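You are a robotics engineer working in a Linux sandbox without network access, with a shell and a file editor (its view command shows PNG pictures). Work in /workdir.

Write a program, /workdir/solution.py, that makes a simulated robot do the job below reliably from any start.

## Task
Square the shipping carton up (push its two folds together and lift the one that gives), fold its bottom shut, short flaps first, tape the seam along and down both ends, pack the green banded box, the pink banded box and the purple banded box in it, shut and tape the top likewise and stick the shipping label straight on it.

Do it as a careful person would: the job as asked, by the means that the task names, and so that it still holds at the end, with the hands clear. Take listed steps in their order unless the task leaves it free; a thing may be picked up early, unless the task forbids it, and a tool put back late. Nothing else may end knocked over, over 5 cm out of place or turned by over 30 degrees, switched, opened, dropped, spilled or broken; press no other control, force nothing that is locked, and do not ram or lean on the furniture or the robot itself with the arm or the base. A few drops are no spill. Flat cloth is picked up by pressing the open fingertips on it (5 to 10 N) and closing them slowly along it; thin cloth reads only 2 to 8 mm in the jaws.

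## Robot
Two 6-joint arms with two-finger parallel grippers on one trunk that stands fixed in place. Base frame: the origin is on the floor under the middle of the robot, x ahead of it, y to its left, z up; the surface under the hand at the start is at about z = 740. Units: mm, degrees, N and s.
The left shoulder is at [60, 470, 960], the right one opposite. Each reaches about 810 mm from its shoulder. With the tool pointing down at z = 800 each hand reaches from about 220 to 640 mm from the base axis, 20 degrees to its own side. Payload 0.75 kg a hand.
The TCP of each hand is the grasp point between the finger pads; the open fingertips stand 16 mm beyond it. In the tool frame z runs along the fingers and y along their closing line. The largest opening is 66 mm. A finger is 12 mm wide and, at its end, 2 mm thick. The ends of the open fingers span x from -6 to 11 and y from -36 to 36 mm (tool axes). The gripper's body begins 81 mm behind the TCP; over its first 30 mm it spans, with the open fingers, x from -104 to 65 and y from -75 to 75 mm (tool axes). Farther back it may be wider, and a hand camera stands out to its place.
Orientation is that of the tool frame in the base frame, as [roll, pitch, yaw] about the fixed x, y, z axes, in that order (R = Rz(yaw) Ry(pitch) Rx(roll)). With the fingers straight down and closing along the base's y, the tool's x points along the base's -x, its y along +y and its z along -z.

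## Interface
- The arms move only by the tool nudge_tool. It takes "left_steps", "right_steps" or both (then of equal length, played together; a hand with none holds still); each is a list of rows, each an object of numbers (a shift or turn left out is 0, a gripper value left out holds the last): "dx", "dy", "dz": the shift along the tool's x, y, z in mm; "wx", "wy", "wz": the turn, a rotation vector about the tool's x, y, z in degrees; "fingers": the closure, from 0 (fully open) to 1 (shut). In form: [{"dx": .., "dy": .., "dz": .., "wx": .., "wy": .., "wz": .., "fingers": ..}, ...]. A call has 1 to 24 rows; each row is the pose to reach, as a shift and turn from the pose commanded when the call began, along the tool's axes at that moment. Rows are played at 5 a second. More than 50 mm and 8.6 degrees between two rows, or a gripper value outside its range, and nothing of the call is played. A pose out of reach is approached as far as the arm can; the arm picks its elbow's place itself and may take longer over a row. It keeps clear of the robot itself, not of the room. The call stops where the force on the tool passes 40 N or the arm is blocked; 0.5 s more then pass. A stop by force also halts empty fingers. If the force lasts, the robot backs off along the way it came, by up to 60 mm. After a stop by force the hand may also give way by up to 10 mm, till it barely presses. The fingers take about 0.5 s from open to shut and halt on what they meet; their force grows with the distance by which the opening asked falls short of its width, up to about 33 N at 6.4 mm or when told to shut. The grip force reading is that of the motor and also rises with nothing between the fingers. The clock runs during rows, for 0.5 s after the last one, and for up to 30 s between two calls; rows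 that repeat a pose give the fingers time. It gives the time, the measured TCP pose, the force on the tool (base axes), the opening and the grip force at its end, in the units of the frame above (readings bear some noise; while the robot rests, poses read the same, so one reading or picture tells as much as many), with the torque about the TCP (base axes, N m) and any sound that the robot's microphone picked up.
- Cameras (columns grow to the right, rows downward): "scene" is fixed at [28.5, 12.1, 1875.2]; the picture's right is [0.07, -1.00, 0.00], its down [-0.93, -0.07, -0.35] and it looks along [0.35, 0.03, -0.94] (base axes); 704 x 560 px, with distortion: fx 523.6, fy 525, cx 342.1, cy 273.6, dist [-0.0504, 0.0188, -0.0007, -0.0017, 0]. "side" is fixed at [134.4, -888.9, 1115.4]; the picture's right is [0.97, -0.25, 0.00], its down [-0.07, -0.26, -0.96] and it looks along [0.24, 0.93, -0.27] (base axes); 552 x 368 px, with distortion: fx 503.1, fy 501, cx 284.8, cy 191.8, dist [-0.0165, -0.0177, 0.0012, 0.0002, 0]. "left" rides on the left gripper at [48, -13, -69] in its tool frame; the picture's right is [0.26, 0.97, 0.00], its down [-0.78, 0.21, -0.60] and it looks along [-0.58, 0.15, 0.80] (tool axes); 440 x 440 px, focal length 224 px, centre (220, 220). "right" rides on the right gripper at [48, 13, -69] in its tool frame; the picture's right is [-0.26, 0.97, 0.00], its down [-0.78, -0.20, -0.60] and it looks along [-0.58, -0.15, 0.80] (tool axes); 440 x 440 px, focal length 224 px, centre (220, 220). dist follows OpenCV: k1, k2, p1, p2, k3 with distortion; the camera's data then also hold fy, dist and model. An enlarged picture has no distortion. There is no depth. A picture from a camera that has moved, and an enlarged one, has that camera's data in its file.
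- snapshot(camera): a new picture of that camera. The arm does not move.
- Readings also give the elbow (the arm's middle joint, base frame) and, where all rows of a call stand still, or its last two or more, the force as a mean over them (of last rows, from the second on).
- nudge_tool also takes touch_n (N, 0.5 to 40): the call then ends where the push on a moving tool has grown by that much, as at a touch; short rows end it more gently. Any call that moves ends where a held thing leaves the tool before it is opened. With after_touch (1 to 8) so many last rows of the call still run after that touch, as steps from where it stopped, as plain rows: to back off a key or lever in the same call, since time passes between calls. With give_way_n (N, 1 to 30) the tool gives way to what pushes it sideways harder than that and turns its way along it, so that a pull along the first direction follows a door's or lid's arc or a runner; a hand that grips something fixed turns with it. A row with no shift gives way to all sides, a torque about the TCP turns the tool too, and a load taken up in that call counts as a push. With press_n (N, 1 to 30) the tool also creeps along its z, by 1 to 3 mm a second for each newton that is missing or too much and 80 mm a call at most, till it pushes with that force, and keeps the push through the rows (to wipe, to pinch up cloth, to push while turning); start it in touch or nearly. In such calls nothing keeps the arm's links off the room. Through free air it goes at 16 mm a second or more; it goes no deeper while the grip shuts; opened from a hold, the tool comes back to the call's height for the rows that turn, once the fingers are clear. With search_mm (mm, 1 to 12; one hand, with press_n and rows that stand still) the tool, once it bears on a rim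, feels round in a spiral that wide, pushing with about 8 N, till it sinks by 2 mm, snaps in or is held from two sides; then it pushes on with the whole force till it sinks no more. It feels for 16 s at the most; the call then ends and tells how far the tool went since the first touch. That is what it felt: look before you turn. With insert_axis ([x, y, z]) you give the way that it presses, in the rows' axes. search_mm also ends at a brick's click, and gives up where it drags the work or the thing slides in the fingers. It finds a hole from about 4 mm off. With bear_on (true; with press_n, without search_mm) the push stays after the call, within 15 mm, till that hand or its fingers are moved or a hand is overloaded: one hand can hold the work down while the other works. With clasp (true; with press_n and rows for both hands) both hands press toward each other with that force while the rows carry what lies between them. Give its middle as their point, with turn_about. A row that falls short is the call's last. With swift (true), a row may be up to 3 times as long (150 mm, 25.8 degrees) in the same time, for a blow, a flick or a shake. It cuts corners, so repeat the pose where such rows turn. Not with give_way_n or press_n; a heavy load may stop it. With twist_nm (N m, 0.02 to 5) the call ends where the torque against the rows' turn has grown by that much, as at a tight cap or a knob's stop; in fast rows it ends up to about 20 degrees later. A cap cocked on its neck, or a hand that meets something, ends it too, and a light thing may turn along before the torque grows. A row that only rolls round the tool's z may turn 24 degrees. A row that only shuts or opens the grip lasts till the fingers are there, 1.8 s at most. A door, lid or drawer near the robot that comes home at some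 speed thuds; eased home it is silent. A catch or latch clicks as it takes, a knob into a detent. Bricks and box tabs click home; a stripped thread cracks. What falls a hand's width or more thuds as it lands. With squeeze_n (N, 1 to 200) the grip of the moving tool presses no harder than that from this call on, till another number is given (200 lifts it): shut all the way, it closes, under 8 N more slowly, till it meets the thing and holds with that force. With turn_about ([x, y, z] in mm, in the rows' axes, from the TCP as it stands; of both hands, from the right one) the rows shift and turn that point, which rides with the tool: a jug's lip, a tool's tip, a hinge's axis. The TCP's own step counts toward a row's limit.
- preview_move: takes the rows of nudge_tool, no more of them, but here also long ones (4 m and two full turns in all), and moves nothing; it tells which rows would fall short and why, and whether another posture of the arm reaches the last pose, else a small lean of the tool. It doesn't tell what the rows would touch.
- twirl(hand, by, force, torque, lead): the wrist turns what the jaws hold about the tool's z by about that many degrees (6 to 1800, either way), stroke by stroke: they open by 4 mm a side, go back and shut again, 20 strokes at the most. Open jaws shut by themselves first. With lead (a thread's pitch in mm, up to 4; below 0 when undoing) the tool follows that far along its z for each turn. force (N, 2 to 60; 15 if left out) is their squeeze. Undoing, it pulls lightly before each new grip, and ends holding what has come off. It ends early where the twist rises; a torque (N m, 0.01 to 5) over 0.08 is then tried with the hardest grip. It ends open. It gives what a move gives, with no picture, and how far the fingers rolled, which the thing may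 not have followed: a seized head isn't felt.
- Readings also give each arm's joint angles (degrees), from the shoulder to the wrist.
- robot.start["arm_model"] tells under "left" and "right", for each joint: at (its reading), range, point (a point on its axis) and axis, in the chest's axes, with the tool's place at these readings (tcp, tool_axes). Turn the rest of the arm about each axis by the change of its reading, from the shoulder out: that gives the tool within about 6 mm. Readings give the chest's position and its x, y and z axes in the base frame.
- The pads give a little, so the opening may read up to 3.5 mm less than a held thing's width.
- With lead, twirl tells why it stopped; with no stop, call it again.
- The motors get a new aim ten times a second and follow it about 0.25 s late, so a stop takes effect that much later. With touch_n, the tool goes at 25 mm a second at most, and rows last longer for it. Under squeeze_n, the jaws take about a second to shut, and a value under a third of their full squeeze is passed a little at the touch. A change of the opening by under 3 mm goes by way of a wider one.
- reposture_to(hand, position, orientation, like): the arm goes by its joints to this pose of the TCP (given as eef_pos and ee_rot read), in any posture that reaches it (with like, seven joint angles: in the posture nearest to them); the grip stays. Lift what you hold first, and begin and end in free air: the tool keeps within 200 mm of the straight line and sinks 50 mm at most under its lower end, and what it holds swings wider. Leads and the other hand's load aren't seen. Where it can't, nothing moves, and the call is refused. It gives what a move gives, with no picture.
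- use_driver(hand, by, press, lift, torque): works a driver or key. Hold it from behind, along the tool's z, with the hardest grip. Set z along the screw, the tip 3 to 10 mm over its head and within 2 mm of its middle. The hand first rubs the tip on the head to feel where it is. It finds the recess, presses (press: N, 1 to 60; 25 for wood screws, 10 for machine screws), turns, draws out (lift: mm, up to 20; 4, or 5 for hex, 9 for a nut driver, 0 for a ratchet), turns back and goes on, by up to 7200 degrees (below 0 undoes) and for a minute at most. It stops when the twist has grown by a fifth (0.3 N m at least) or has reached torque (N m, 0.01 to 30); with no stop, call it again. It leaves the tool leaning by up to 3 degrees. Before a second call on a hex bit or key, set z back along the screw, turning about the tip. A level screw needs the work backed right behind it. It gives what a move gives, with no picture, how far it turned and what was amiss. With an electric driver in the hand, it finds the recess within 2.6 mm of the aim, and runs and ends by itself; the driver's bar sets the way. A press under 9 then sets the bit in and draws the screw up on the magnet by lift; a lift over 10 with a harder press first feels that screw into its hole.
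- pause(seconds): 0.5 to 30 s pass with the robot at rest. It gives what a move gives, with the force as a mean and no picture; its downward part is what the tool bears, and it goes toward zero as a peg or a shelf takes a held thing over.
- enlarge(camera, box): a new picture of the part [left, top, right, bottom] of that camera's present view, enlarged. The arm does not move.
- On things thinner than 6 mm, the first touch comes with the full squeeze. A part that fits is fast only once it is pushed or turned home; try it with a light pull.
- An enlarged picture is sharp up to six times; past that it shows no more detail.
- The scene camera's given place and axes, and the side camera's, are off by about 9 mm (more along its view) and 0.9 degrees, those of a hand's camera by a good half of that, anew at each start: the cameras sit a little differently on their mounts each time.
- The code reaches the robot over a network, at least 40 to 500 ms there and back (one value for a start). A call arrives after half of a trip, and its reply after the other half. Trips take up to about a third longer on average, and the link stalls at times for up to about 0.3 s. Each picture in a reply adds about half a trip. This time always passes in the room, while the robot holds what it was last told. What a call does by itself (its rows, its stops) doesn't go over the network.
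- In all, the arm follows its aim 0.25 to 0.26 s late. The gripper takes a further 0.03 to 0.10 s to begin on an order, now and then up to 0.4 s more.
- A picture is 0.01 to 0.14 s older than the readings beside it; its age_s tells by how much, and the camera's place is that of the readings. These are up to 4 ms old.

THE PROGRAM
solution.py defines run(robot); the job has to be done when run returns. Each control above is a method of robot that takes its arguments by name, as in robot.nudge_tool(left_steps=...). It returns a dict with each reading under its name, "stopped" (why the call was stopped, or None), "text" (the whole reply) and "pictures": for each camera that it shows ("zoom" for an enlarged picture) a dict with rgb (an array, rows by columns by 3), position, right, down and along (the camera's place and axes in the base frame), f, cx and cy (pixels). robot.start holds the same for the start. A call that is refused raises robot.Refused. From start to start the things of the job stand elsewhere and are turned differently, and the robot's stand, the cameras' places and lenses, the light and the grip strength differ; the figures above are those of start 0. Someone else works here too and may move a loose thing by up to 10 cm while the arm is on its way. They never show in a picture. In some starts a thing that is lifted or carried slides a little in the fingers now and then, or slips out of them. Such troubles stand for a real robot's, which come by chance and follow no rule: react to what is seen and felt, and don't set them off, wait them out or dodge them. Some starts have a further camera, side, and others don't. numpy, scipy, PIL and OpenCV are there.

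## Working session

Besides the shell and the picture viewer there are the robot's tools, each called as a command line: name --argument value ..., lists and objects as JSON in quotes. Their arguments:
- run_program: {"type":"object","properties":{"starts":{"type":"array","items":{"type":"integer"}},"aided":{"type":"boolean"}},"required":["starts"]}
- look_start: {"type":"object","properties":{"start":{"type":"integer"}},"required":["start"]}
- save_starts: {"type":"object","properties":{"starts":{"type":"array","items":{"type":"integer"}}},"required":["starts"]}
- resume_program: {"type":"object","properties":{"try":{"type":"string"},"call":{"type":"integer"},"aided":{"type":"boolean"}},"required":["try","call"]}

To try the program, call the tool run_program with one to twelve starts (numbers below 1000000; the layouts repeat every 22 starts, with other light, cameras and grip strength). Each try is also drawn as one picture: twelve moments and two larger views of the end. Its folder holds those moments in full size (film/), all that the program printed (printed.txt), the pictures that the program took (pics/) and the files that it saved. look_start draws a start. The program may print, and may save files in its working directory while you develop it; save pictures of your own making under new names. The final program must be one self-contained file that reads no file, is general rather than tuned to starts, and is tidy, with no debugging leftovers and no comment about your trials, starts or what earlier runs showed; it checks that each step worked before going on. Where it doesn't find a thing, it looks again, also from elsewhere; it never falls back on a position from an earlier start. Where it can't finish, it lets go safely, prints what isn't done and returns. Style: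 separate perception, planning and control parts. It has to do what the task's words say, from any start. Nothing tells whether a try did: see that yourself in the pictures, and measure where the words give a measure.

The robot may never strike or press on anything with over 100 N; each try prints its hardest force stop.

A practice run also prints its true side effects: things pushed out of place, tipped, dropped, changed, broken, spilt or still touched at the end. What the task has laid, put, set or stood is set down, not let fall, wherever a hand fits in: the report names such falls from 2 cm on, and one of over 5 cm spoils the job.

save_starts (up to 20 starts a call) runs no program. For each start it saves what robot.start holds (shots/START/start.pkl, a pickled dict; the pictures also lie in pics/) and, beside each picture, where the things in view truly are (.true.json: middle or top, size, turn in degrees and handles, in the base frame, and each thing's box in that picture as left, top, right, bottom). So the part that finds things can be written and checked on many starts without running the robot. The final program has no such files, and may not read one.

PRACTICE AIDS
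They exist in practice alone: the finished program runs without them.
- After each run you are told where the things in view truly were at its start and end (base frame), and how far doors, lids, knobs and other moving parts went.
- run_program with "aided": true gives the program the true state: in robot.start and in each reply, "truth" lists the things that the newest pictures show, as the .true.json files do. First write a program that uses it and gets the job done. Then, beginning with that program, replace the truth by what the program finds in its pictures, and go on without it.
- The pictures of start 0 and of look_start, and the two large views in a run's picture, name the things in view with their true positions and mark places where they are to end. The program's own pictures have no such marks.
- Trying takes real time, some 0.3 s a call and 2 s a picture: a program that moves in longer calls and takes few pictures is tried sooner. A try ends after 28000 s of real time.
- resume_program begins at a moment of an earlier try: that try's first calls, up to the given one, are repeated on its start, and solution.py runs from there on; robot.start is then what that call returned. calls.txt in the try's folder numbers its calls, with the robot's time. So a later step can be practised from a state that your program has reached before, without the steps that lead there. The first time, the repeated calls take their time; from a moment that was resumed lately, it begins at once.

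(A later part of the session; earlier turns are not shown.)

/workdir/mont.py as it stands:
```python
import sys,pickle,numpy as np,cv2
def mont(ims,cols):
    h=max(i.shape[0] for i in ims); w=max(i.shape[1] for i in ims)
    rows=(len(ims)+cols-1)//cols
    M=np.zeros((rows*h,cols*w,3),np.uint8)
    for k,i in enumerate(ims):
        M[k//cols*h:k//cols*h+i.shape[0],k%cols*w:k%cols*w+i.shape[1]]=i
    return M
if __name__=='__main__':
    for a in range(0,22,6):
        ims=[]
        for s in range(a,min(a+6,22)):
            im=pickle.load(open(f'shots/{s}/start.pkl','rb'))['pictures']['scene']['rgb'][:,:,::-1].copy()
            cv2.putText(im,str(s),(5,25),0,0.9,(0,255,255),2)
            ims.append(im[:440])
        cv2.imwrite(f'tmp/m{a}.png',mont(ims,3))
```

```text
truly, parts that move: shipping carton back bottom flap turns from 90 (shut) to 0 (open) degrees: 0 at the start, 0 to 90.4 on the way, 90 at the end; shipping carton back wall turns from 90 (shut) to 0 (open) degrees: 178 at the start, 45 to 178 on the way, 92.3 at the end; shipping carton right bottom flap turns from 90 (shut) to 0 (open) degrees: -0 at the start, -0 to 152.2 on the way, 89.7 at the end; shipping carton front bottom flap turns from 90 (shut) to 0 (open) degrees: 0 at the start, 0 to 90.5 on the way, 90 at the end; shipping carton right wall turns from 90 (shut) to 0 (open) degrees: 2 at the start, 2 to 135 on the way, 87.7 at the end; shipping carton left bottom flap turns from 90 (shut) to 0 (open) degrees: 0 at the start, 0 to 157.8 on the way, 89.7 at the end; shipping carton left wall turns from 90 (shut) to 0 (open) degrees: 2 at the start, 2 to 135 on the way, 87.7 at the end; shipping carton back top flap turns from 90 (shut) to 0 (open) degrees: 0 at the start, -1.5 to 90.3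 on the way, 90 at the end
The carton is packed, taped and labelled.

start 223: the program ran to its end; ended at 564 s after 257 calls; force stops 11, the hardest at 54 N; side effects: none; picture: runs/085_start223/film.png
truly, at the start (base frame, mm): shipping carton middle [418.0, 101.0, 742.0], turned -97.0 degrees; green banded box middle [569.0, 420.0, 800.0], turned 103.0 degrees; shipping carton inside top [360.0, 108.0, 826.0], turned -97.0 degrees; pink banded box middle [472.0, 394.0, 800.0], turned 105.0 degrees; purple banded box middle [376.0, 368.0, 800.0], turned 107.0 degrees; shipping label middle [397.0, -402.0, 821.0], turned -97.0 degrees; shipping carton back wall middle [398.0, -63.0, 751.0], turned to 178.0 degrees (shut 90.0, open 0.0); shipping carton back bottom flap middle [292.0, -49.0, 751.0], turned to 0.0 degrees (shut 90.0, open 0.0); shipping carton right wall middle [393.0, -100.0, 745.0], turned to 2.0 degrees (shut 90.0, open 0.0); shipping carton right bottom flap middle [291.0, -87.0, 745.0], turned to -0.0 degrees (shut 90.0, open 0.0); shipping carton back top flap middle [503.0, -76.0, 751.0], turned to 0.0 degrees (shut 90.0, open 0.0); goods board middle [472.0, 394.0, 743.0], turned 105.0 degrees; shipping carton front bottom flap middle [313.0, 114.0, 742.0], turned to 0.0 degrees (shut 90.0, open 0.0); red tape gun middle [413.0, -260.0, 775.0], turned -2.0 degrees; shipping carton left wall middle [423.0, 138.0, 749.0], turned to 2.0 degrees (shut 90.0, open 0.0); shipping carton left bottom flap middle [321.0, 151.0, 749.0], turned to 0.0 degrees (shut 90.0, open 0.0)
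truly, at the end (base frame, mm): shipping carton middle [309.0, -96.0, 888.0], turned -31.0 degrees; green banded box middle [569.0, 420.0, 800.0], turned 103.0 degrees; shipping carton inside top [353.0, -24.0, 947.0], turned -31.0 degrees; pink banded box middle [472.0, 394.0, 800.0], turned 105.0 degrees; purple banded box middle [376.0, 368.0, 800.0], turned 107.0 degrees; shipping label middle [395.0, -417.0, 821.0], turned -99.0 degrees; shipping carton front bottom flap middle [326.0, -67.0, 978.0], turned to 53.2 degrees (shut 90.0, open 0.0); shipping carton right bottom flap middle [425.0, -66.0, 947.0], turned to 93.0 degrees (shut 90.0, open 0.0); label feeder middle [421.0, -421.0, 783.0], turned -99.0 degrees; shipping carton back bottom flap middle [385.0, 16.0, 978.0], turned to 53.2 degrees (shut 90.0, open 0.0); shipping carton right wall middle [460.0, -89.0, 888.0], turned to 87.7 degrees (shut 90.0, open 0.0); shipping carton left bottom flap middle [286.0, 15.0, 950.0], turned to 88.9 degrees (shut 90.0, open 0.0); red tape gun middle [459.0, -323.0, 775.0], turned -7.0 degrees; tape gun board middle [413.0, -342.0, 743.0], turned -95.0 degrees; shipping carton back wall middle [402.0, 45.0, 888.0], turned to 92.3 degrees (shut 90.0, open 0.0); shipping carton left wall middle [251.0, 38.0, 888.0], turned to 87.7 degrees (shut 90.0, open 0.0)
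truly, parts that move: shipping carton back wall turns from 90 (shut) to 0 (open) degrees: 178 at the start, 45 to 178 on the way, 92.3 at the end; shipping carton back bottom flap turns from 90 (shut) to 0 (open) degrees: 0 at the start, -1.5 to 90.3 on the way, 53.2 at the end; shipping carton right wall turns from 90 (shut) to 0 (open) degrees: 2 at the start, 2 to 135 on the way, 87.7 at the end; shipping carton right bottom flap turns from 90 (shut) to 0 (open) degrees: -0 at the start, -0.1 to 152.5 on the way, 93 at the end; shipping carton back top flap turns from 90 (shut) to 0 (open) degrees: 0 at the start, -0.3 to 1.8 on the way, 0.9 at the end; shipping carton front bottom flap turns from 90 (shut) to 0 (open) degrees: 0 at the start, -1.5 to 90.3 on the way, 53.2 at the end; shipping carton left wall turns from 90 (shut) to 0 (open) degrees: 2 at the start, 2 to 135 on the way, 87.7 at the end; shipping carton left bottom flap turns from 90 (shut) to 0 (open) degrees: 0 at the start, 0 to 146.2 on the way, 88.9 at the end
Setback: the carton does not stay square
Setback: the robot stopped in row 3 (right hand): the force on the tool passed its limit at 40 N (the readings are from after the stop); the commanded pose is now the measured one
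Setback: the robot stopped in row 4 (right hand): the force on the tool passed its limit at 54 N (the readings are from after the stop); the commanded pose is now the measured one
Setback: the robot stopped in row 4 (right hand): the force on the tool passed its limit at 42 N (the readings are from after the stop); the commanded pose is now the measured one
Setback: the robot stopped in row 4 (right hand): the force on the tool passed its limit at 43 N (the readings are from after the stop); the commanded pose is now the measured one
Setback: the robot stopped in row 2 (right hand): the force on the tool passed its limit at 40 N (the readings are from after the stop); the commanded pose is now the measured one
Stopped while taping the bottom: the robot stopped in row 2 (right hand): the force on the tool passed its limit at 40 N (the readings are from after the stop); the commanded pose is now the measured one.
Not done: taping the bottom; turning the carton over; packing the green banded box; packing the pink banded box; packing the purple banded box; folding the top shut; taping the top; sticking the label on.

start 224: the program ran to its end; ended at 1052 s after 538 calls; force stops 0; side effects: none; picture: runs/085_start224/film.png
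truly, at the start (base frame, mm): shipping carton middle [349.0, 123.0, 742.0], turned -84.0 degrees; green banded box middle [559.0, 435.0, 800.0], turned 70.0 degrees; shipping carton inside top [291.0, 116.0, 826.0], turned -84.0 degrees; pink banded box middle [464.0, 466.0, 800.0], turned 72.0 degrees; purple banded box middle [369.0, 496.0, 800.0], turned 74.0 degrees; shipping label middle [415.0, -408.0, 821.0], turned -94.0 degrees; label feeder middle [441.0, -410.0, 783.0], turned -94.0 degrees; tape gun board middle [434.0, -339.0, 743.0], turned -94.0 degrees; red tape gun middle [423.0, -266.0, 775.0], turned 1.0 degrees; goods board middle [464.0, 466.0, 743.0], turned 72.0 degrees; shipping carton left top flap middle [447.0, 172.0, 749.0], turned to 0.0 degrees (shut 90.0, open 0.0); shipping carton left wall middle [345.0, 160.0, 749.0], turned to 2.0 degrees (shut 90.0, open 0.0); shipping carton front top flap middle [455.0, 135.0, 742.0], turned to 0.0 degrees (shut 90.0, open 0.0); shipping carton left bottom flap middle [243.0, 149.0, 749.0], turned to 0.0 degrees (shut 90.0, open 0.0); shipping carton front bottom flap middle [243.0, 111.0, 742.0], turned to 0.0 degrees (shut 90.0, open 0.0)
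truly, at the end (base frame, mm): shipping carton middle [398.0, 38.0, 806.0], turned -36.0 degrees; green banded box middle [417.0, -80.0, 801.0], turned 54.0 degrees; pink banded box middle [280.0, 23.0, 801.0], turned 57.0 degrees; purple banded box middle [348.0, -31.0, 797.0], turned 54.0 degrees; shipping label middle [325.0, -61.0, 873.0], turned 54.0 degrees; shipping carton back top flap middle [328.0, -68.0, 871.0], turned to 89.9 degrees (shut 90.0, open 0.0); shipping carton right top flap middle [415.0, -80.0, 867.0], turned to 89.8 degrees (shut 90.0, open 0.0); label feeder middle [444.0, -410.0, 783.0], turned -94.0 degrees; red tape gun middle [439.0, -273.0, 775.0], turned 0.0 degrees; shipping carton back wall middle [304.0, -102.0, 806.0], turned to 92.3 degrees (shut 90.0, open 0.0); tape gun board middle [437.0, -340.0, 743.0], turned -94.0 degrees; shipping carton left top flap middle [287.0, 17.0, 867.0], turned to 89.8 degrees (shut 90.0, open 0.0); shipping carton right wall middle [449.0, -104.0, 806.0], turned to 87.7 degrees (shut 90.0, open 0.0); shipping carton front top flap middle [373.0, 4.0, 871.0], turned to 90.1 degrees (shut 90.0, open 0.0); shipping carton left wall middle [253.0, 40.0, 806.0], turned to 87.7 degrees (shut 90.0, open 0.0); goods board middle [464.0, 466.0, 743.0], turned 72.0 degrees
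truly, parts that move: shipping carton left top flap turns from 90 (shut) to 0 (open) degrees: 0 at the start, 0 to 100.2 on the way, 89.8 at the end; shipping carton left wall turns from 90 (shut) to 0 (open) degrees: 2 at the start, 2 to 135 on the way, 87.7 at the end; shipping carton front top flap turns from 90 (shut) to 0 (open) degrees: 0 at the start, 0 to 90.3 on the way, 90.1 at the end; shipping carton left bottom flap turns from 90 (shut) to 0 (open) degrees: 0 at the start, 0 to 153.7 on the way, 89.7 at the end; shipping carton front bottom flap turns from 90 (shut) to 0 (open) degrees: 0 at the start, 0 to 90.4 on the way, 90 at the end; shipping carton right wall turns from 90 (shut) to 0 (open) degrees: 2 at the start, 2 to 135 on the way, 87.7 at the end; shipping carton back wall turns from 90 (shut) to 0 (open) degrees: 178 at the start, 45 to 178 on the way, 92.3 at the end; shipping carton back top flap turns from 90 (shut) to 0 (open) degrees: 0 at the start, -1.5 to 90.3 on the way, 89.9 at the end
Setback: it slipped out of the fingers
The carton is packed, taped and labelled.

start 225: the program ran to its end; ended at 1130 s after 532 calls; force stops 0; side effects: none; picture: runs/085_start225/film.png
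truly, at the start (base frame, mm): shipping carton middle [441.0, 99.0, 742.0], turned -87.0 degrees; green banded box middle [397.0, 390.0, 800.0], turned -65.0 degrees; shipping carton inside top [383.0, 95.0, 826.0], turned -87.0 degrees; pink banded box middle [486.0, 435.0, 800.0], turned -63.0 degrees; purple banded box middle [575.0, 480.0, 800.0], turned -61.0 degrees; shipping label middle [399.0, -405.0, 821.0], turned -88.0 degrees; shipping carton back bottom flap middle [344.0, -72.0, 751.0], turned to 0.0 degrees (shut 90.0, open 0.0); shipping carton right bottom flap middle [350.0, -109.0, 745.0], turned to -0.0 degrees (shut 90.0, open 0.0); shipping carton back wall middle [451.0, -66.0, 751.0], turned to 178.0 degrees (shut 90.0, open 0.0); shipping carton front bottom flap middle [335.0, 93.0, 742.0], turned to 0.0 degrees (shut 90.0, open 0.0); shipping carton left bottom flap middle [336.0, 130.0, 749.0], turned to 0.0 degrees (shut 90.0, open 0.0); red tape gun middle [393.0, -263.0, 775.0], turned 7.0 degrees; shipping carton back top flap middle [557.0, -60.0, 751.0], turned to 0.0 degrees (shut 90.0, open 0.0); shipping carton left wall middle [439.0, 136.0, 749.0], turned to 2.0 degrees (shut 90.0, open 0.0); shipping carton front top flap middle [547.0, 105.0, 742.0], turned to 0.0 degrees (shut 90.0, open 0.0); goods board middle [486.0, 435.0, 743.0], turned -63.0 degrees
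truly, at the end (base frame, mm): shipping carton middle [409.0, 45.0, 806.0], turned -32.0 degrees; green banded box middle [433.0, -67.0, 801.0], turned 60.0 degrees; shipping carton inside top [364.0, -27.0, 748.0], turned -32.0 degrees; pink banded box middle [294.0, 16.0, 801.0], turned 58.0 degrees; purple banded box middle [361.0, -28.0, 797.0], turned 59.0 degrees; shipping label middle [340.0, -59.0, 873.0], turned 58.0 degrees; label feeder middle [425.0, -404.0, 783.0], turned -88.0 degrees; shipping carton back top flap middle [340.0, -62.0, 871.0], turned to 89.9 degrees (shut 90.0, open 0.0); red tape gun middle [398.0, -250.0, 775.0], turned 8.0 degrees; shipping carton right top flap middle [431.0, -69.0, 867.0], turned to 89.8 degrees (shut 90.0, open 0.0); tape gun board middle [412.0, -335.0, 743.0], turned -88.0 degrees; shipping carton back wall middle [318.0, -97.0, 806.0], turned to 89.8 degrees (shut 90.0, open 0.0); shipping carton left top flap middle [296.0, 16.0, 867.0], turned to 89.8 degrees (shut 90.0, open 0.0); shipping carton front top flap middle [387.0, 9.0, 871.0], turned to 90.1 degrees (shut 90.0, open 0.0); shipping carton right wall middle [466.0, -92.0, 806.0], turned to 90.2 degrees (shut 90.0, open 0.0); goods board middle [486.0, 435.0, 743.0], turned -63.0 degrees
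truly, parts that move: shipping carton back bottom flap turns from 90 (shut) to 0 (open) degrees: 0 at the start, -1.5 to 90.4 on the way, 90 at the end; shipping carton right bottom flap turns from 90 (shut) to 0 (open) degrees: -0 at the start, -0 to 150.7 on the way, 89.7 at the end; shipping carton back wall turns from 90 (shut) to 0 (open) degrees: 178 at the start, 45 to 178 on the way, 89.8 at the end; shipping carton front bottom flap turns from 90 (shut) to 0 (open) degrees: 0 at the start, -1.5 to 90.4 on the way, 90 at the end; shipping carton left bottom flap turns from 90 (shut) to 0 (open) degrees: 0 at the start, 0 to 145.9 on the way, 89.7 at the end; shipping carton back top flap turns from 90 (shut) to 0 (open) degrees: 0 at the start, -1.5 to 90.3 on the way, 89.9 at the end; shipping carton left wall turns from 90 (shut) to 0 (open) degrees: 2 at the start, 2 to 135 on the way, 90.2 at the end; shipping carton front top flap turns from 90 (shut) to 0 (open) degrees: 0 at the start, -1.4 to 90.3 on the way, 90.1 at the end
The carton is packed, taped and labelled.

start 226: the program ran to its end; ended at 1287 s after 536 calls; force stops 0; side effects: none; picture: runs/085_start226/film.png
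truly, at the start (base frame, mm): shipping carton middle [469.0, 135.0, 742.0], turned -87.0 degrees; green banded box middle [362.0, 407.0, 800.0], turned -56.0 degrees; shipping carton inside top [411.0, 131.0, 826.0], turned -87.0 degrees; pink banded box middle [443.0, 465.0, 800.0], turned -54.0 degrees; purple banded box middle [524.0, 523.0, 800.0], turned -52.0 degrees; shipping label middle [448.0, -399.0, 821.0], turned -90.0 degrees; shipping carton back bottom flap middle [372.0, -36.0, 751.0], turned to 0.0 degrees (shut 90.0, open 0.0); shipping carton right bottom flap middle [377.0, -73.0, 745.0], turned to -0.0 degrees (shut 90.0, open 0.0); shipping carton front bottom flap middle [363.0, 129.0, 742.0], turned to 0.0 degrees (shut 90.0, open 0.0); shipping carton left bottom flap middle [365.0, 167.0, 749.0], turned to 0.0 degrees (shut 90.0, open 0.0); shipping carton back wall middle [478.0, -30.0, 751.0], turned to 178.0 degrees (shut 90.0, open 0.0); shipping carton right wall middle [480.0, -68.0, 745.0], turned to 2.0 degrees (shut 90.0, open 0.0); goods board middle [443.0, 465.0, 743.0], turned -54.0 degrees; shipping carton left wall middle [467.0, 172.0, 749.0], turned to 2.0 degrees (shut 90.0, open 0.0); shipping carton back top flap middle [584.0, -25.0, 751.0], turned to 0.0 degrees (shut 90.0, open 0.0); red tape gun middle [445.0, -257.0, 775.0], turned 5.0 degrees
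truly, at the end (base frame, mm): shipping carton middle [399.0, 46.0, 806.0], turned -35.0 degrees; green banded box middle [421.0, -66.0, 801.0], turned 56.0 degrees; shipping carton inside top [350.0, -23.0, 748.0], turned -35.0 degrees; pink banded box middle [283.0, 26.0, 801.0], turned 55.0 degrees; purple banded box middle [349.0, -25.0, 797.0], turned 54.0 degrees; shipping label middle [331.0, -59.0, 873.0], turned 56.0 degrees; shipping carton back top flap middle [331.0, -61.0, 871.0], turned to 89.8 degrees (shut 90.0, open 0.0); shipping carton right top flap middle [417.0, -72.0, 867.0], turned to 89.8 degrees (shut 90.0, open 0.0); label feeder middle [470.0, -400.0, 783.0], turned -89.0 degrees; red tape gun middle [447.0, -247.0, 775.0], turned 6.0 degrees; shipping carton back wall middle [307.0, -96.0, 806.0], turned to 92.3 degrees (shut 90.0, open 0.0); shipping carton left top flap middle [288.0, 22.0, 867.0], turned to 89.8 degrees (shut 90.0, open 0.0); tape gun board middle [462.0, -329.0, 743.0], turned -90.0 degrees; shipping carton front top flap middle [374.0, 11.0, 871.0], turned to 90.1 degrees (shut 90.0, open 0.0); shipping carton right wall middle [452.0, -95.0, 806.0], turned to 87.7 degrees (shut 90.0, open 0.0); goods board middle [443.0, 465.0, 743.0], turned -54.0 degrees
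truly, parts that move: shipping carton back bottom flap turns from 90 (shut) to 0 (open) degrees: 0 at the start, -1.5 to 90.4 on the way, 90 at the end; shipping carton right bottom flap turns from 90 (shut) to 0 (open) degrees: -0 at the start, -0 to 152.5 on the way, 89.7 at the end; shipping carton front bottom flap turns from 90 (shut) to 0 (open) degrees: 0 at the start, -1.5 to 90.4 on the way, 90 at the end; shipping carton left bottom flap turns from 90 (shut) to 0 (open) degrees: 0 at the start, 0 to 150.6 on the way, 89.7 at the end; shipping carton back wall turns from 90 (shut) to 0 (open) degrees: 178 at the start, 45 to 178 on the way, 92.3 at the end; shipping carton right wall turns from 90 (shut) to 0 (open) degrees: 2 at the start, 2 to 135 on the way, 87.7 at the end; shipping carton left wall turns from 90 (shut) to 0 (open) degrees: 2 at the start, 2 to 135 on the way, 87.7 at the end; shipping carton back top flap turns from 90 (shut) to 0 (open) degrees: 0 at the start, -1.5 to 90.3 on the way, 89.8 at the end
The carton is packed, taped and labelled.

start 227: the program ran to its end; ended at 1144 s after 548 calls; force stops 0; side effects: none; picture: runs/085_start227/film.png
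truly, at the start (base frame, mm): shipping carton middle [417.0, 132.0, 742.0], turned -120.0 degrees; green banded box middle [567.0, 348.0, 800.0], turned -10.0 degrees; shipping carton inside top [367.0, 161.0, 826.0], turned -120.0 degrees; pink banded box middle [581.0, 447.0, 800.0], turned -8.0 degrees; purple banded box middle [596.0, 546.0, 800.0], turned -6.0 degrees; shipping label middle [399.0, -411.0, 821.0], turned -96.0 degrees; shipping carton back wall middle [334.0, -11.0, 751.0], turned to 178.0 degrees (shut 90.0, open 0.0); shipping carton right wall middle [315.0, -43.0, 745.0], turned to 2.0 degrees (shut 90.0, open 0.0); shipping carton back top flap middle [426.0, -64.0, 751.0], turned to 0.0 degrees (shut 90.0, open 0.0); shipping carton right top flap middle [403.0, -95.0, 745.0], turned to -0.0 degrees (shut 90.0, open 0.0); shipping carton back bottom flap middle [242.0, 43.0, 751.0], turned to 0.0 degrees (shut 90.0, open 0.0); shipping carton front top flap middle [509.0, 78.0, 742.0], turned to 0.0 degrees (shut 90.0, open 0.0); goods board middle [581.0, 447.0, 743.0], turned -8.0 degrees; red tape gun middle [413.0, -270.0, 775.0], turned -1.0 degrees; shipping carton left wall middle [436.0, 164.0, 749.0], turned to 2.0 degrees (shut 90.0, open 0.0); shipping carton left top flap middle [525.0, 112.0, 749.0], turned to 0.0 degrees (shut 90.0, open 0.0)
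truly, at the end (base frame, mm): shipping carton middle [401.0, 37.0, 806.0], turned -33.0 degrees; green banded box middle [427.0, -70.0, 801.0], turned 60.0 degrees; shipping carton inside top [356.0, -34.0, 748.0], turned -33.0 degrees; pink banded box middle [289.0, 13.0, 801.0], turned 58.0 degrees; purple banded box middle [355.0, -35.0, 797.0], turned 58.0 degrees; shipping label middle [332.0, -67.0, 873.0], turned 58.0 degrees; label feeder middle [425.0, -414.0, 783.0], turned -96.0 degrees; shipping carton back top flap middle [332.0, -69.0, 871.0], turned to 89.9 degrees (shut 90.0, open 0.0); red tape gun middle [421.0, -262.0, 775.0], turned -1.0 degrees; shipping carton right top flap middle [423.0, -77.0, 867.0], turned to 89.8 degrees (shut 90.0, open 0.0); shipping carton back wall middle [310.0, -105.0, 806.0], turned to 89.9 degrees (shut 90.0, open 0.0); tape gun board middle [421.0, -343.0, 743.0], turned -96.0 degrees; shipping carton left top flap middle [288.0, 9.0, 867.0], turned to 89.8 degrees (shut 90.0, open 0.0); shipping carton front top flap middle [379.0, 2.0, 871.0], turned to 90.1 degrees (shut 90.0, open 0.0); shipping carton right wall middle [458.0, -100.0, 806.0], turned to 90.1 degrees (shut 90.0, open 0.0); shipping carton left wall middle [253.0, 32.0, 806.0], turned to 90.1 degrees (shut 90.0, open 0.0)
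truly, parts that move: shipping carton back wall turns from 90 (shut) to 0 (open) degrees: 178 at the start, 45 to 178 on the way, 89.9 at the end; shipping carton right wall turns from 90 (shut) to 0 (open) degrees: 2 at the start, 2 to 135 on the way, 90.1 at the end; shipping carton back top flap turns from 90 (shut) to 0 (open) degrees: 0 at the start, -1.5 to 90.3 on the way, 89.9 at the end; shipping carton right top flap turns from 90 (shut) to 0 (open) degrees: -0 at the start, -0 to 98.6 on the way, 89.8 at the end; shipping carton back bottom flap turns from 90 (shut) to 0 (open) degrees: 0 at the start, 0 to 90.5 on the way, 90 at the end; shipping carton front top flap turns from 90 (shut) to 0 (open) degrees: 0 at the start, -1.3 to 90.3 on the way, 90.1 at the end; shipping carton left wall turns from 90 (shut) to 0 (open) degrees: 2 at the start, 2 to 135 on the way, 90.1 at the end; shipping carton left top flap turns from 90 (shut) to 0 (open) degrees: 0 at the start, 0 to 99.1 on the way, 89.8 at the end
The carton is packed, taped and labelled.

start 228: the program ran to its end; ended at 1048 s after 529 calls; force stops 0; side effects: none; picture: runs/085_start228/film.png
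truly, at the start (base frame, mm): shipping carton middle [378.0, 106.0, 742.0], turned -77.0 degrees; green banded box middle [373.0, 530.0, 800.0], turned 168.0 degrees; shipping carton inside top [321.0, 93.0, 826.0], turned -77.0 degrees; pink banded box middle [356.0, 431.0, 800.0], turned 170.0 degrees; purple banded box middle [338.0, 333.0, 800.0], turned 172.0 degrees; shipping label middle [400.0, -409.0, 821.0], turned -91.0 degrees; label feeder middle [426.0, -410.0, 783.0], turned -91.0 degrees; tape gun board middle [416.0, -339.0, 743.0], turned -91.0 degrees; red tape gun middle [400.0, -267.0, 775.0], turned 4.0 degrees; shipping carton left wall middle [369.0, 143.0, 749.0], turned to 2.0 degrees (shut 90.0, open 0.0); goods board middle [356.0, 431.0, 743.0], turned 170.0 degrees; shipping carton left bottom flap middle [269.0, 120.0, 749.0], turned to 0.0 degrees (shut 90.0, open 0.0); shipping carton left top flap middle [469.0, 166.0, 749.0], turned to 0.0 degrees (shut 90.0, open 0.0); shipping carton front bottom flap middle [274.0, 82.0, 742.0], turned to 0.0 degrees (shut 90.0, open 0.0)
truly, at the end (base frame, mm): shipping carton middle [401.0, 34.0, 806.0], turned -36.0 degrees; green banded box middle [420.0, -81.0, 801.0], turned -125.0 degrees; shipping carton inside top [351.0, -34.0, 748.0], turned -36.0 degrees; pink banded box middle [288.0, 13.0, 801.0], turned -126.0 degrees; purple banded box middle [352.0, -37.0, 797.0], turned -125.0 degrees; shipping label middle [331.0, -68.0, 873.0], turned 55.0 degrees; label feeder middle [426.0, -409.0, 783.0], turned -91.0 degrees; shipping carton back top flap middle [332.0, -73.0, 871.0], turned to 89.8 degrees (shut 90.0, open 0.0); red tape gun middle [412.0, -273.0, 775.0],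 turned 1.0 degrees; shipping carton right top flap middle [418.0, -84.0, 867.0], turned to 89.8 degrees (shut 90.0, open 0.0); shipping carton back wall middle [307.0, -107.0, 806.0], turned to 92.3 degrees (shut 90.0, open 0.0); tape gun board middle [416.0, -339.0, 743.0], turned -91.0 degrees; goods board middle [356.0, 431.0, 743.0], turned 170.0 degrees; shipping carton left top flap middle [290.0, 12.0, 867.0], turned to 89.8 degrees (shut 90.0, open 0.0); shipping carton right wall middle [453.0, -108.0, 806.0], turned to 87.7 degrees (shut 90.0, open 0.0); shipping carton front top flap middle [376.0, 0.0, 871.0], turned to 90.1 degrees (shut 90.0, open 0.0)
truly, parts that move: shipping carton left wall turns from 90 (shut) to 0 (open) degrees: 2 at the start, 2 to 135 on the way, 87.7 at the end; shipping carton left bottom flap turns from 90 (shut) to 0 (open) degrees: 0 at the start, 0 to 148.9 on the way, 89.7 at the end; shipping carton left top flap turns from 90 (shut) to 0 (open) degrees: 0 at the start, 0 to 98.9 on the way, 89.8 at the end; shipping carton front bottom flap turns from 90 (shut) to 0 (open) degrees: 0 at the start, -1 to 90.3 on the way, 90 at the end; shipping carton right bottom flap turns from 90 (shut) to 0 (open) degrees: 0.4 at the start, 0.4 to 156.4 on the way, 89.7 at the end; shipping carton back bottom flap turns from 90 (shut) to 0 (open) degrees: -0 at the start, -1.1 to 90.4 on the way, 90 at the end; shipping carton front top flap turns from 90 (shut) to 0 (open) degrees: 0 at the start, -0.3 to 90.3 on the way, 90.1 at the end; shipping carton back wall turns from 90 (shut) to 0 (open) degrees: 178 at the start, 45 to 178 on the way, 92.3 at the end
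The carton is packed, taped and labelled.

start 229: the program ran to its end; ended at 1419 s after 734 calls; force stops 0; side effects: none; picture: runs/085_start229/film.png
truly, at the start (base frame, mm): shipping carton middle [378.0, 113.0, 742.0], turned -90.0 degrees; green banded box middle [452.0, 533.0, 800.0], turned 173.0 degrees; shipping carton inside top [319.0, 113.0, 826.0], turned -90.0 degrees; pink banded box middle [443.0, 434.0, 800.0], turned 175.0 degrees; purple banded box middle [434.0, 334.0, 800.0], turned 177.0 degrees; shipping label middle [413.0, -417.0, 821.0], turned -90.0 degrees; shipping carton back wall middle [378.0, -52.0, 751.0], turned to 178.0 degrees (shut 90.0, open 0.0); shipping carton back bottom flap middle [271.0, -52.0, 751.0], turned to 0.0 degrees (shut 90.0, open 0.0); shipping carton right wall middle [378.0, -90.0, 745.0], turned to 2.0 degrees (shut 90.0, open 0.0); shipping carton right bottom flap middle [275.0, -90.0, 745.0], turned to -0.0 degrees (shut 90.0, open 0.0); shipping carton back top flap middle [485.0, -52.0, 751.0], turned to 0.0 degrees (shut 90.0, open 0.0); shipping carton front bottom flap middle [271.0, 113.0, 742.0], turned to 0.0 degrees (shut 90.0, open 0.0); shipping carton left wall middle [378.0, 150.0, 749.0], turned to 2.0 degrees (shut 90.0, open 0.0); shipping carton left bottom flap middle [275.0, 151.0, 749.0], turned to 0.0 degrees (shut 90.0, open 0.0); shipping carton front top flap middle [485.0, 113.0, 742.0], turned to 0.0 degrees (shut 90.0, open 0.0); shipping carton left top flap middle [481.0, 150.0, 749.0], turned to 0.0 degrees (shut 90.0, open 0.0)
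truly, at the end (base frame, mm): shipping carton middle [397.0, 46.0, 806.0], turned -33.0 degrees; green banded box middle [420.0, -64.0, 801.0], turned -121.0 degrees; shipping carton inside top [351.0, -25.0, 748.0], turned -33.0 degrees; pink banded box middle [275.0, 22.0, 801.0], turned -124.0 degrees; purple banded box middle [349.0, -23.0, 797.0], turned -122.0 degrees; shipping label middle [324.0, -57.0, 873.0], turned 57.0 degrees; shipping carton back top flap middle [328.0, -61.0, 871.0], turned to 90.0 degrees (shut 90.0, open 0.0); red tape gun middle [412.0, -269.0, 775.0], turned 6.0 degrees; label feeder middle [439.0, -417.0, 783.0], turned -90.0 degrees; shipping carton right top flap middle [418.0, -68.0, 867.0], turned to 89.8 degrees (shut 90.0, open 0.0); shipping carton back wall middle [305.0, -96.0, 806.0], turned to 90.2 degrees (shut 90.0, open 0.0); tape gun board middle [428.0, -347.0, 743.0], turned -90.0 degrees; shipping carton left top flap middle [284.0, 18.0, 867.0], turned to 89.8 degrees (shut 90.0, open 0.0); shipping carton right wall middle [453.0, -91.0, 806.0], turned to 89.8 degrees (shut 90.0, open 0.0); shipping carton front top flap middle [374.0, 11.0, 871.0], turned to 90.1 degrees (shut 90.0, open 0.0); goods board middle [443.0, 434.0, 743.0], turned 175.0 degrees
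truly, parts that move: shipping carton back wall turns from 90 (shut) to 0 (open) degrees: 178 at the start, 45 to 178 on the way, 90.2 at the end; shipping carton back bottom flap turns from 90 (shut) to 0 (open) degrees: 0 at the start, 0 to 90.5 on the way, 90 at the end; shipping carton right wall turns from 90 (shut) to 0 (open) degrees: 2 at the start, 2 to 135 on the way, 89.8 at the end; shipping carton right bottom flap turns from 90 (shut) to 0 (open) degrees: -0 at the start, -0 to 149 on the way, 89.7 at the end; shipping carton back top flap turns from 90 (shut) to 0 (open) degrees: 0 at the start, -1.5 to 90.3 on the way, 90 at the end; shipping carton front bottom flap turns from 90 (shut) to 0 (open) degrees: 0 at the start, 0 to 90.5 on the way, 90 at the end; shipping carton left wall turns from 90 (shut) to 0 (open) degrees: 2 at the start, 2 to 135 on the way, 89.8 at the end; shipping carton left bottom flap turns from 90 (shut) to 0 (open) degrees: 0 at the start, 0 to 152.1 on the way, 89.7 at the end
Setback: the right arm cannot reach [ 369.  -30. 1107.]
While letting go: the right arm cannot reach [ 370.  -31. 1107.]
While letting go: the right arm cannot reach [ 371.  -31. 1107.]
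While letting go: the tape gun is still at the carton
While letting go: the tape gun is still at the carton
Setback: the tape has a gap
Setback: the tape has a gap
The carton is packed, taped and labelled.

start 230: the program ran to its end; ended at 1193 s after 532 calls; force stops 0; side effects: none; picture: runs/085_start230/film.png
truly, at the start (base frame, mm): green banded box middle [584.0, 498.0, 800.0], turned 110.0 degrees; shipping carton inside top [388.0, 186.0, 826.0], turned -114.0 degrees; pink banded box middle [491.0, 460.0, 800.0], turned 112.0 degrees; purple banded box middle [399.0, 422.0, 800.0], turned 114.0 degrees; shipping label middle [412.0, -404.0, 821.0], turned -77.0 degrees; shipping carton back wall middle [373.0, 12.0, 751.0], turned to 178.0 degrees (shut 90.0, open 0.0); shipping carton back bottom flap middle [276.0, 56.0, 751.0], turned to 0.0 degrees (shut 90.0, open 0.0); shipping carton back top flap middle [470.0, -33.0, 751.0], turned to 0.0 degrees (shut 90.0, open 0.0); shipping carton left bottom flap middle [363.0, 238.0, 749.0], turned to 0.0 degrees (shut 90.0, open 0.0); shipping carton front bottom flap middle [344.0, 206.0, 742.0], turned to 0.0 degrees (shut 90.0, open 0.0); red tape gun middle [378.0, -266.0, 775.0], turned 18.0 degrees; shipping carton left wall middle [457.0, 196.0, 749.0], turned to 2.0 degrees (shut 90.0, open 0.0); shipping carton front top flap middle [538.0, 118.0, 742.0], turned to 0.0 degrees (shut 90.0, open 0.0); goods board middle [491.0, 460.0, 743.0], turned 112.0 degrees; shipping carton left top flap middle [550.0, 153.0, 749.0], turned to 0.0 degrees (shut 90.0, open 0.0); tape gun board middle [410.0, -332.0, 743.0], turned -77.0 degrees
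truly, at the end (base frame, mm): shipping carton middle [398.0, 53.0, 806.0], turned -32.0 degrees; green banded box middle [427.0, -58.0, 801.0], turned -120.0 degrees; pink banded box middle [285.0, 26.0, 801.0], turned -121.0 degrees; purple banded box middle [354.0, -23.0, 797.0], turned -122.0 degrees; shipping label middle [333.0, -54.0, 873.0], turned 59.0 degrees; label feeder middle [439.0, -398.0, 783.0], turned -77.0 degrees; red tape gun middle [391.0, -253.0, 775.0], turned 10.0 degrees; shipping carton back top flap middle [337.0, -58.0, 871.0], turned to 89.9 degrees (shut 90.0, open 0.0); tape gun board middle [412.0, -332.0, 743.0], turned -77.0 degrees; shipping carton right top flap middle [423.0, -64.0, 867.0], turned to 89.8 degrees (shut 90.0, open 0.0); shipping carton back wall middle [315.0, -94.0, 806.0], turned to 92.3 degrees (shut 90.0, open 0.0); shipping carton left top flap middle [289.0, 23.0, 867.0], turned to 89.8 degrees (shut 90.0, open 0.0); shipping carton front top flap middle [376.0, 17.0, 871.0], turned to 90.1 degrees (shut 90.0, open 0.0); shipping carton left wall middle [253.0, 44.0, 806.0], turned to 87.7 degrees (shut 90.0, open 0.0); shipping carton right wall middle [460.0, -85.0, 806.0], turned to 87.7 degrees (shut 90.0, open 0.0); goods board middle [491.0, 460.0, 743.0], turned 112.0 degrees
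truly, parts that move: shipping carton back wall turns from 90 (shut) to 0 (open) degrees: 178 at the start, 45 to 178 on the way, 92.3 at the end; shipping carton back bottom flap turns from 90 (shut) to 0 (open) degrees: 0 at the start, 0 to 90.4 on the way, 90 at the end; shipping carton back top flap turns from 90 (shut) to 0 (open) degrees: 0 at the start, -1.7 to 90.3 on the way, 89.9 at the end; shipping carton left bottom flap turns from 90 (shut) to 0 (open) degrees: 0 at the start, 0 to 153.6 on the way, 89.7 at the end; shipping carton front bottom flap turns from 90 (shut) to 0 (open) degrees: 0 at the start, 0 to 90.4 on the way, 90 at the end; shipping carton left wall turns from 90 (shut) to 0 (open) degrees: 2 at the start, 2 to 135 on the way, 87.7 at the end; shipping carton front top flap turns from 90 (shut) to 0 (open) degrees: 0 at the start, -0.3 to 90.3 on the way, 90.1 at the end; shipping carton left top flap turns from 90 (shut) to 0 (open) degrees: 0 at the start, 0 to 99.4 on the way, 89.8 at the end
The carton is packed, taped and labelled.

start 231: the program ran to its end; ended at 1153 s after 541 calls; force stops 0; side effects: none; picture: runs/085_start231/film.png
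truly, at the start (base frame, mm): green banded box middle [592.0, 386.0, 800.0], turned 57.0 degrees; shipping carton inside top [379.0, 71.0, 826.0], turned -87.0 degrees; pink banded box middle [506.0, 438.0, 800.0], turned 59.0 degrees; purple banded box middle [420.0, 489.0, 800.0], turned 61.0 degrees; shipping label middle [413.0, -422.0, 821.0], turned -88.0 degrees; shipping carton back bottom flap middle [340.0, -97.0, 752.0], turned to 0.0 degrees (shut 90.0, open 0.0); shipping carton front bottom flap middle [331.0, 68.0, 742.0], turned to 0.0 degrees (shut 90.0, open 0.0); shipping carton left bottom flap middle [333.0, 106.0, 749.0], turned to 0.0 degrees (shut 90.0, open 0.0); shipping carton right bottom flap middle [346.0, -134.0, 745.0], turned to 0.0 degrees (shut 90.0, open 0.0); shipping carton back wall middle [447.0, -91.0, 752.0], turned to 178.0 degrees (shut 90.0, open 0.0); shipping carton left wall middle [435.0, 111.0, 749.0], turned to 2.0 degrees (shut 90.0, open 0.0); red tape gun middle [407.0, -280.0, 775.0], turned 7.0 degrees; shipping carton back top flap middle [553.0, -85.0, 752.0], turned to 0.0 degrees (shut 90.0, open 0.0); shipping carton front top flap middle [544.0, 80.0, 742.0], turned to 0.0 degrees (shut 90.0, open 0.0); shipping carton left top flap middle [538.0, 117.0, 749.0], turned to 0.0 degrees (shut 90.0, open 0.0)
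truly, at the end (base frame, mm): shipping carton middle [407.0, 37.0, 806.0], turned -33.0 degrees; green banded box middle [429.0, -75.0, 801.0], turned 58.0 degrees; shipping carton inside top [361.0, -33.0, 748.0], turned -33.0 degrees; pink banded box middle [292.0, 10.0, 801.0], turned 57.0 degrees; purple banded box middle [359.0, -33.0, 797.0], turned 56.0 degrees; shipping label middle [336.0, -70.0, 873.0], turned 58.0 degrees; shipping carton back top flap middle [339.0, -70.0, 871.0], turned to 89.7 degrees (shut 90.0, open 0.0); red tape gun middle [404.0, -276.0, 775.0], turned 6.0 degrees; label feeder middle [439.0, -421.0, 783.0], turned -88.0 degrees; shipping carton right top flap middle [429.0, -78.0, 867.0], turned to 89.8 degrees (shut 90.0, open 0.0); shipping carton back wall middle [317.0, -105.0, 806.0], turned to 90.7 degrees (shut 90.0, open 0.0); tape gun board middle [426.0, -352.0, 743.0], turned -88.0 degrees; shipping carton left top flap middle [295.0, 10.0, 867.0], turned to 89.8 degrees (shut 90.0, open 0.0); shipping carton right wall middle [464.0, -100.0, 806.0], turned to 89.3 degrees (shut 90.0, open 0.0); shipping carton front top flap middle [384.0, 2.0, 871.0], turned to 90.1 degrees (shut 90.0, open 0.0); shipping carton left wall middle [260.0, 33.0, 806.0], turned to 89.3 degrees (shut 90.0, open 0.0)
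truly, parts that move: shipping carton back bottom flap turns from 90 (shut) to 0 (open) degrees: 0 at the start, -1.5 to 90.4 on the way, 90 at the end; shipping carton front bottom flap turns from 90 (shut) to 0 (open) degrees: 0 at the start, -1.5 to 90.4 on the way, 90 at the end; shipping carton left bottom flap turns from 90 (shut) to 0 (open) degrees: 0 at the start, 0 to 150.1 on the way, 89.7 at the end; shipping carton right bottom flap turns from 90 (shut) to 0 (open) degrees: 0 at the start, 0 to 149.2 on the way, 89.7 at the end; shipping carton back wall turns from 90 (shut) to 0 (open) degrees: 178 at the start, 45 to 178 on the way, 90.7 at the end; shipping carton left wall turns from 90 (shut) to 0 (open) degrees: 2 at the start, 2 to 135 on the way, 89.3 at the end; shipping carton back top flap turns from 90 (shut) to 0 (open) degrees: 0 at the start, -1.5 to 90.3 on the way, 89.7 at the end; shipping carton front top flap turns from 90 (shut) to 0 (open) degrees: 0 at the start, -1.4 to 90.3 on the way, 90.1 at the end
The carton is packed, taped and labelled.
```

```bash
cd /workdir; ls runs/085_start223/pics | tail -40 | tr '\n' ' '; sed -n '150,260p' runs/085_start223/calls.txt | cut -c1-150
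```

```text
212_zoom.json 212_zoom.png 213_zoom.json 213_zoom.png 215_zoom.json 215_zoom.png 228_zoom.json 228_zoom.png 230_right.json 230_right.png 233_zoom.json 233_zoom.png 237_right.json 237_right.png 239_right.json 239_right.png 248_zoom.json 248_zoom.png 250_right.json 250_right.png 253_right.json 253_right.png 262_zoom.json 262_zoom.png 264_right.json 264_right.png 266_right.json 266_right.png 276_zoom.json 276_zoom.png 278_right.json 278_right.png 280_right.json 280_right.png 290_zoom.json 290_zoom.png 292_right.json 292_right.png 294_right.json 294_right.png 150 321.5 s nudge_tool
151 323.3 s nudge_tool
152 328.0 s nudge_tool
153 328.1 s enlarge
154 328.5 s enlarge
155 331.1 s nudge_tool
156 331.2 s enlarge
157 332.3 s nudge_tool
158 333.4 s nudge_tool
159 338.8 s nudge_tool
160 363.4 s pause
161 367.1 s nudge_tool
162 368.4 s nudge_tool
163 370.7 s nudge_tool
164 370.8 s enlarge
165 374.7 s nudge_tool
166 374.9 s enlarge
167 377.0 s nudge_tool
168 378.0 s nudge_tool
169 379.1 s nudge_tool
170 380.1 s nudge_tool
171 385.0 s nudge_tool
172 403.7 s pause
173 406.3 s nudge_tool
174 408.2 s nudge_tool
175 412.1 s nudge_tool
176 412.2 s enlarge
177 412.4 s enlarge
178 414.9 s nudge_tool
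179 415.0 s enlarge
180 416.2 s nudge_tool
181 417.2 s nudge_tool
182 418.2 s nudge_tool
183 419.2 s nudge_tool
184 421.5 s nudge_tool
185 426.5 s nudge_tool
186 427.5 s nudge_tool
187 429.5 s nudge_tool
188 431.0 s nudge_tool
189 432.0 s nudge_tool
190 435.8 s nudge_tool
191 436.0 s enlarge
192 441.1 s nudge_tool
193 441.2 s snapshot
194 446.4 s nudge_tool
195 448.8 s nudge_tool
196 448.9 s enlarge
197 451.4 s nudge_tool
198 456.1 s nudge_tool
199 456.2 s snapshot
200 458.5 s nudge_tool
201 458.6 s snapshot
202 460.0 s nudge_tool
203 461.1 s nudge_tool
204 462.1 s nudge_tool
205 463.1 s nudge_tool
206 464.2 s nudge_tool
207 465.4 s nudge_tool
208 469.6 s nudge_tool
209 474.5 s nudge_tool
210 474.6 s enlarge
211 479.4 s nudge_tool
212 479.6 s snapshot
213 481.9 s nudge_tool
214 482.0 s snapshot
215 483.4 s nudge_tool
216 484.5 s nudge_tool
217 485.5 s nudge_tool
218 486.5 s nudge_tool
219 488.0 s nudge_tool
220 489.2 s nudge_tool
221 493.3 s nudge_tool
222 498.4 s nudge_tool
223 498.5 s enlarge
224 503.2 s nudge_tool
225 503.3 s snapshot
226 505.6 s nudge_tool
227 505.7 s snapshot
228 506.8 s nudge_tool
229 507.9 s nudge_tool
230 508.9 s nudge_tool
231 509.9 s nudge_tool
232 511.1 s nudge_tool
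233 512.4 s nudge_tool
234 516.5 s nudge_tool
235 521.4 s nudge_tool
236 521.5 s enlarge
237 526.5 s nudge_tool
238 526.6 s snapshot
239 528.9 s nudge_tool
240 529.0 s snapshot
241 530.1 s nudge_tool
242 531.1 s nudge_tool
243 532.1 s nudge_tool
244 533.2 s nudge_tool
245 534.5 s nudge_tool
246 535.8 s nudge_tool
247 539.8 s nudge_tool
248 544.9 s nudge_tool
249 545.0 s enlarge
250 550.0 s nudge_tool
251 550.1 s snapshot
252 552.6 s nudge_tool
253 552.7 s snapshot
254 554.0 s nudge_tool
255 555.4 s nudge_tool
256 559.5 s nudge_tool
257 564.3 s nudge_tool
```

View /workdir/runs/085_start223/film.png

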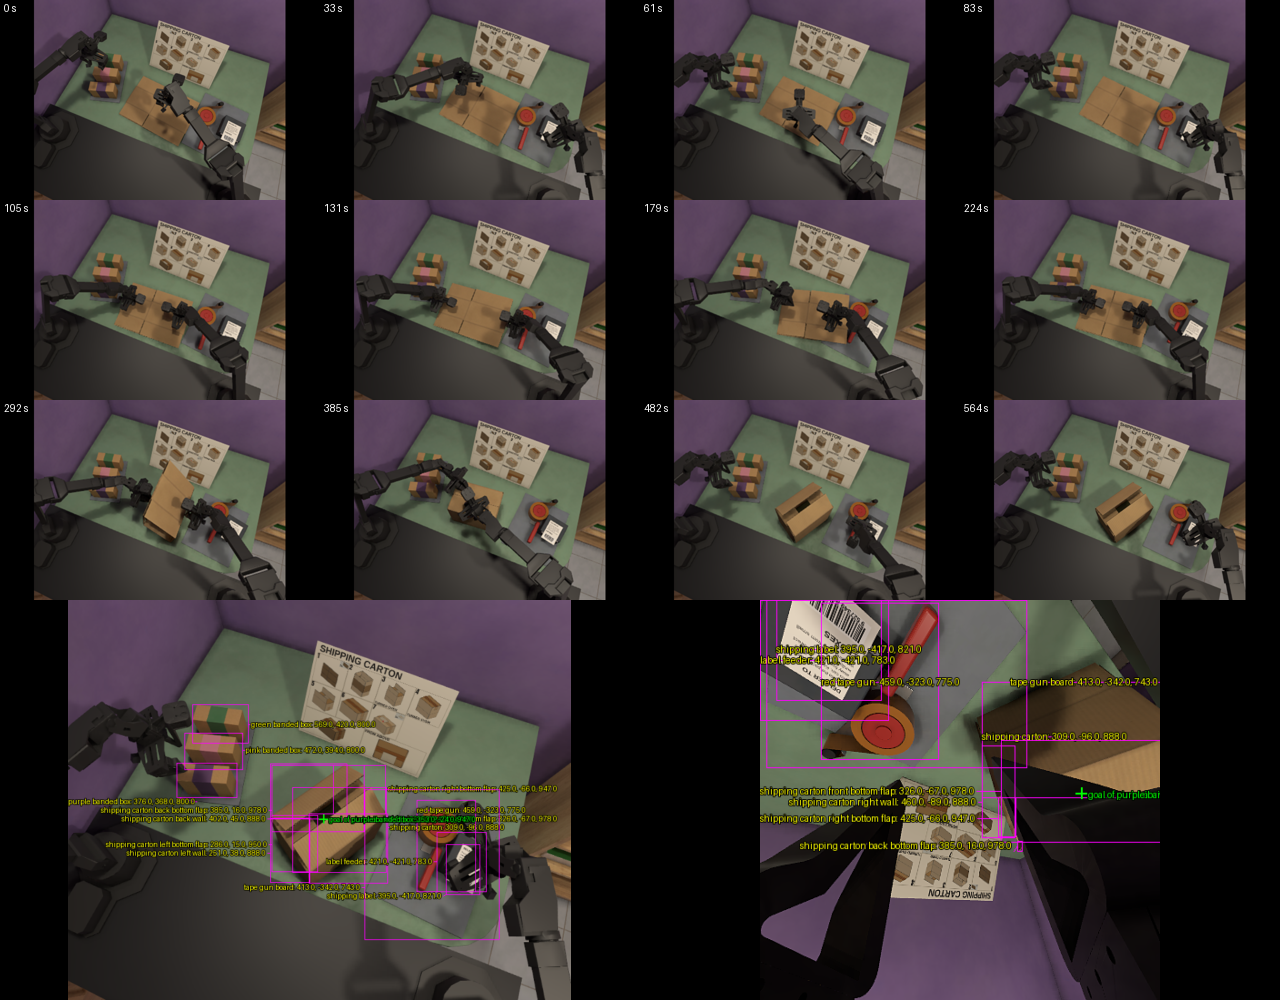

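```bash
cd /workdir && cat mm.py; P=runs/085_start223/pics; python3 mm.py 4 0.9 $P/228_zoom.png $P/230_right.png $P/233_zoom.png $P/237_right.png $P/239_right.png $P/253_right.png $P/280_right.png $P/294_right.png
```

```text
import sys,cv2
from mont import mont
# usage: mm.py cols scale files...
cols=int(sys.argv[1]); sc=float(sys.argv[2])
ims=[]
for f in sys.argv[3:]:
    im=cv2.imread(f)
    if sc>20: s=sc/im.shape[0]
    else: s=sc
    im=cv2.resize(im,None,fx=s,fy=s,interpolation=cv2.INTER_AREA if s<1 else cv2.INTER_CUBIC)
    cv2.putText(im,f.split('/')[-1][:-4],(3,14),0,0.45,(0,255,255),1)
    ims.append(im)
cv2.imwrite('/workdir/tmp/v.png',mont(ims,cols))
```

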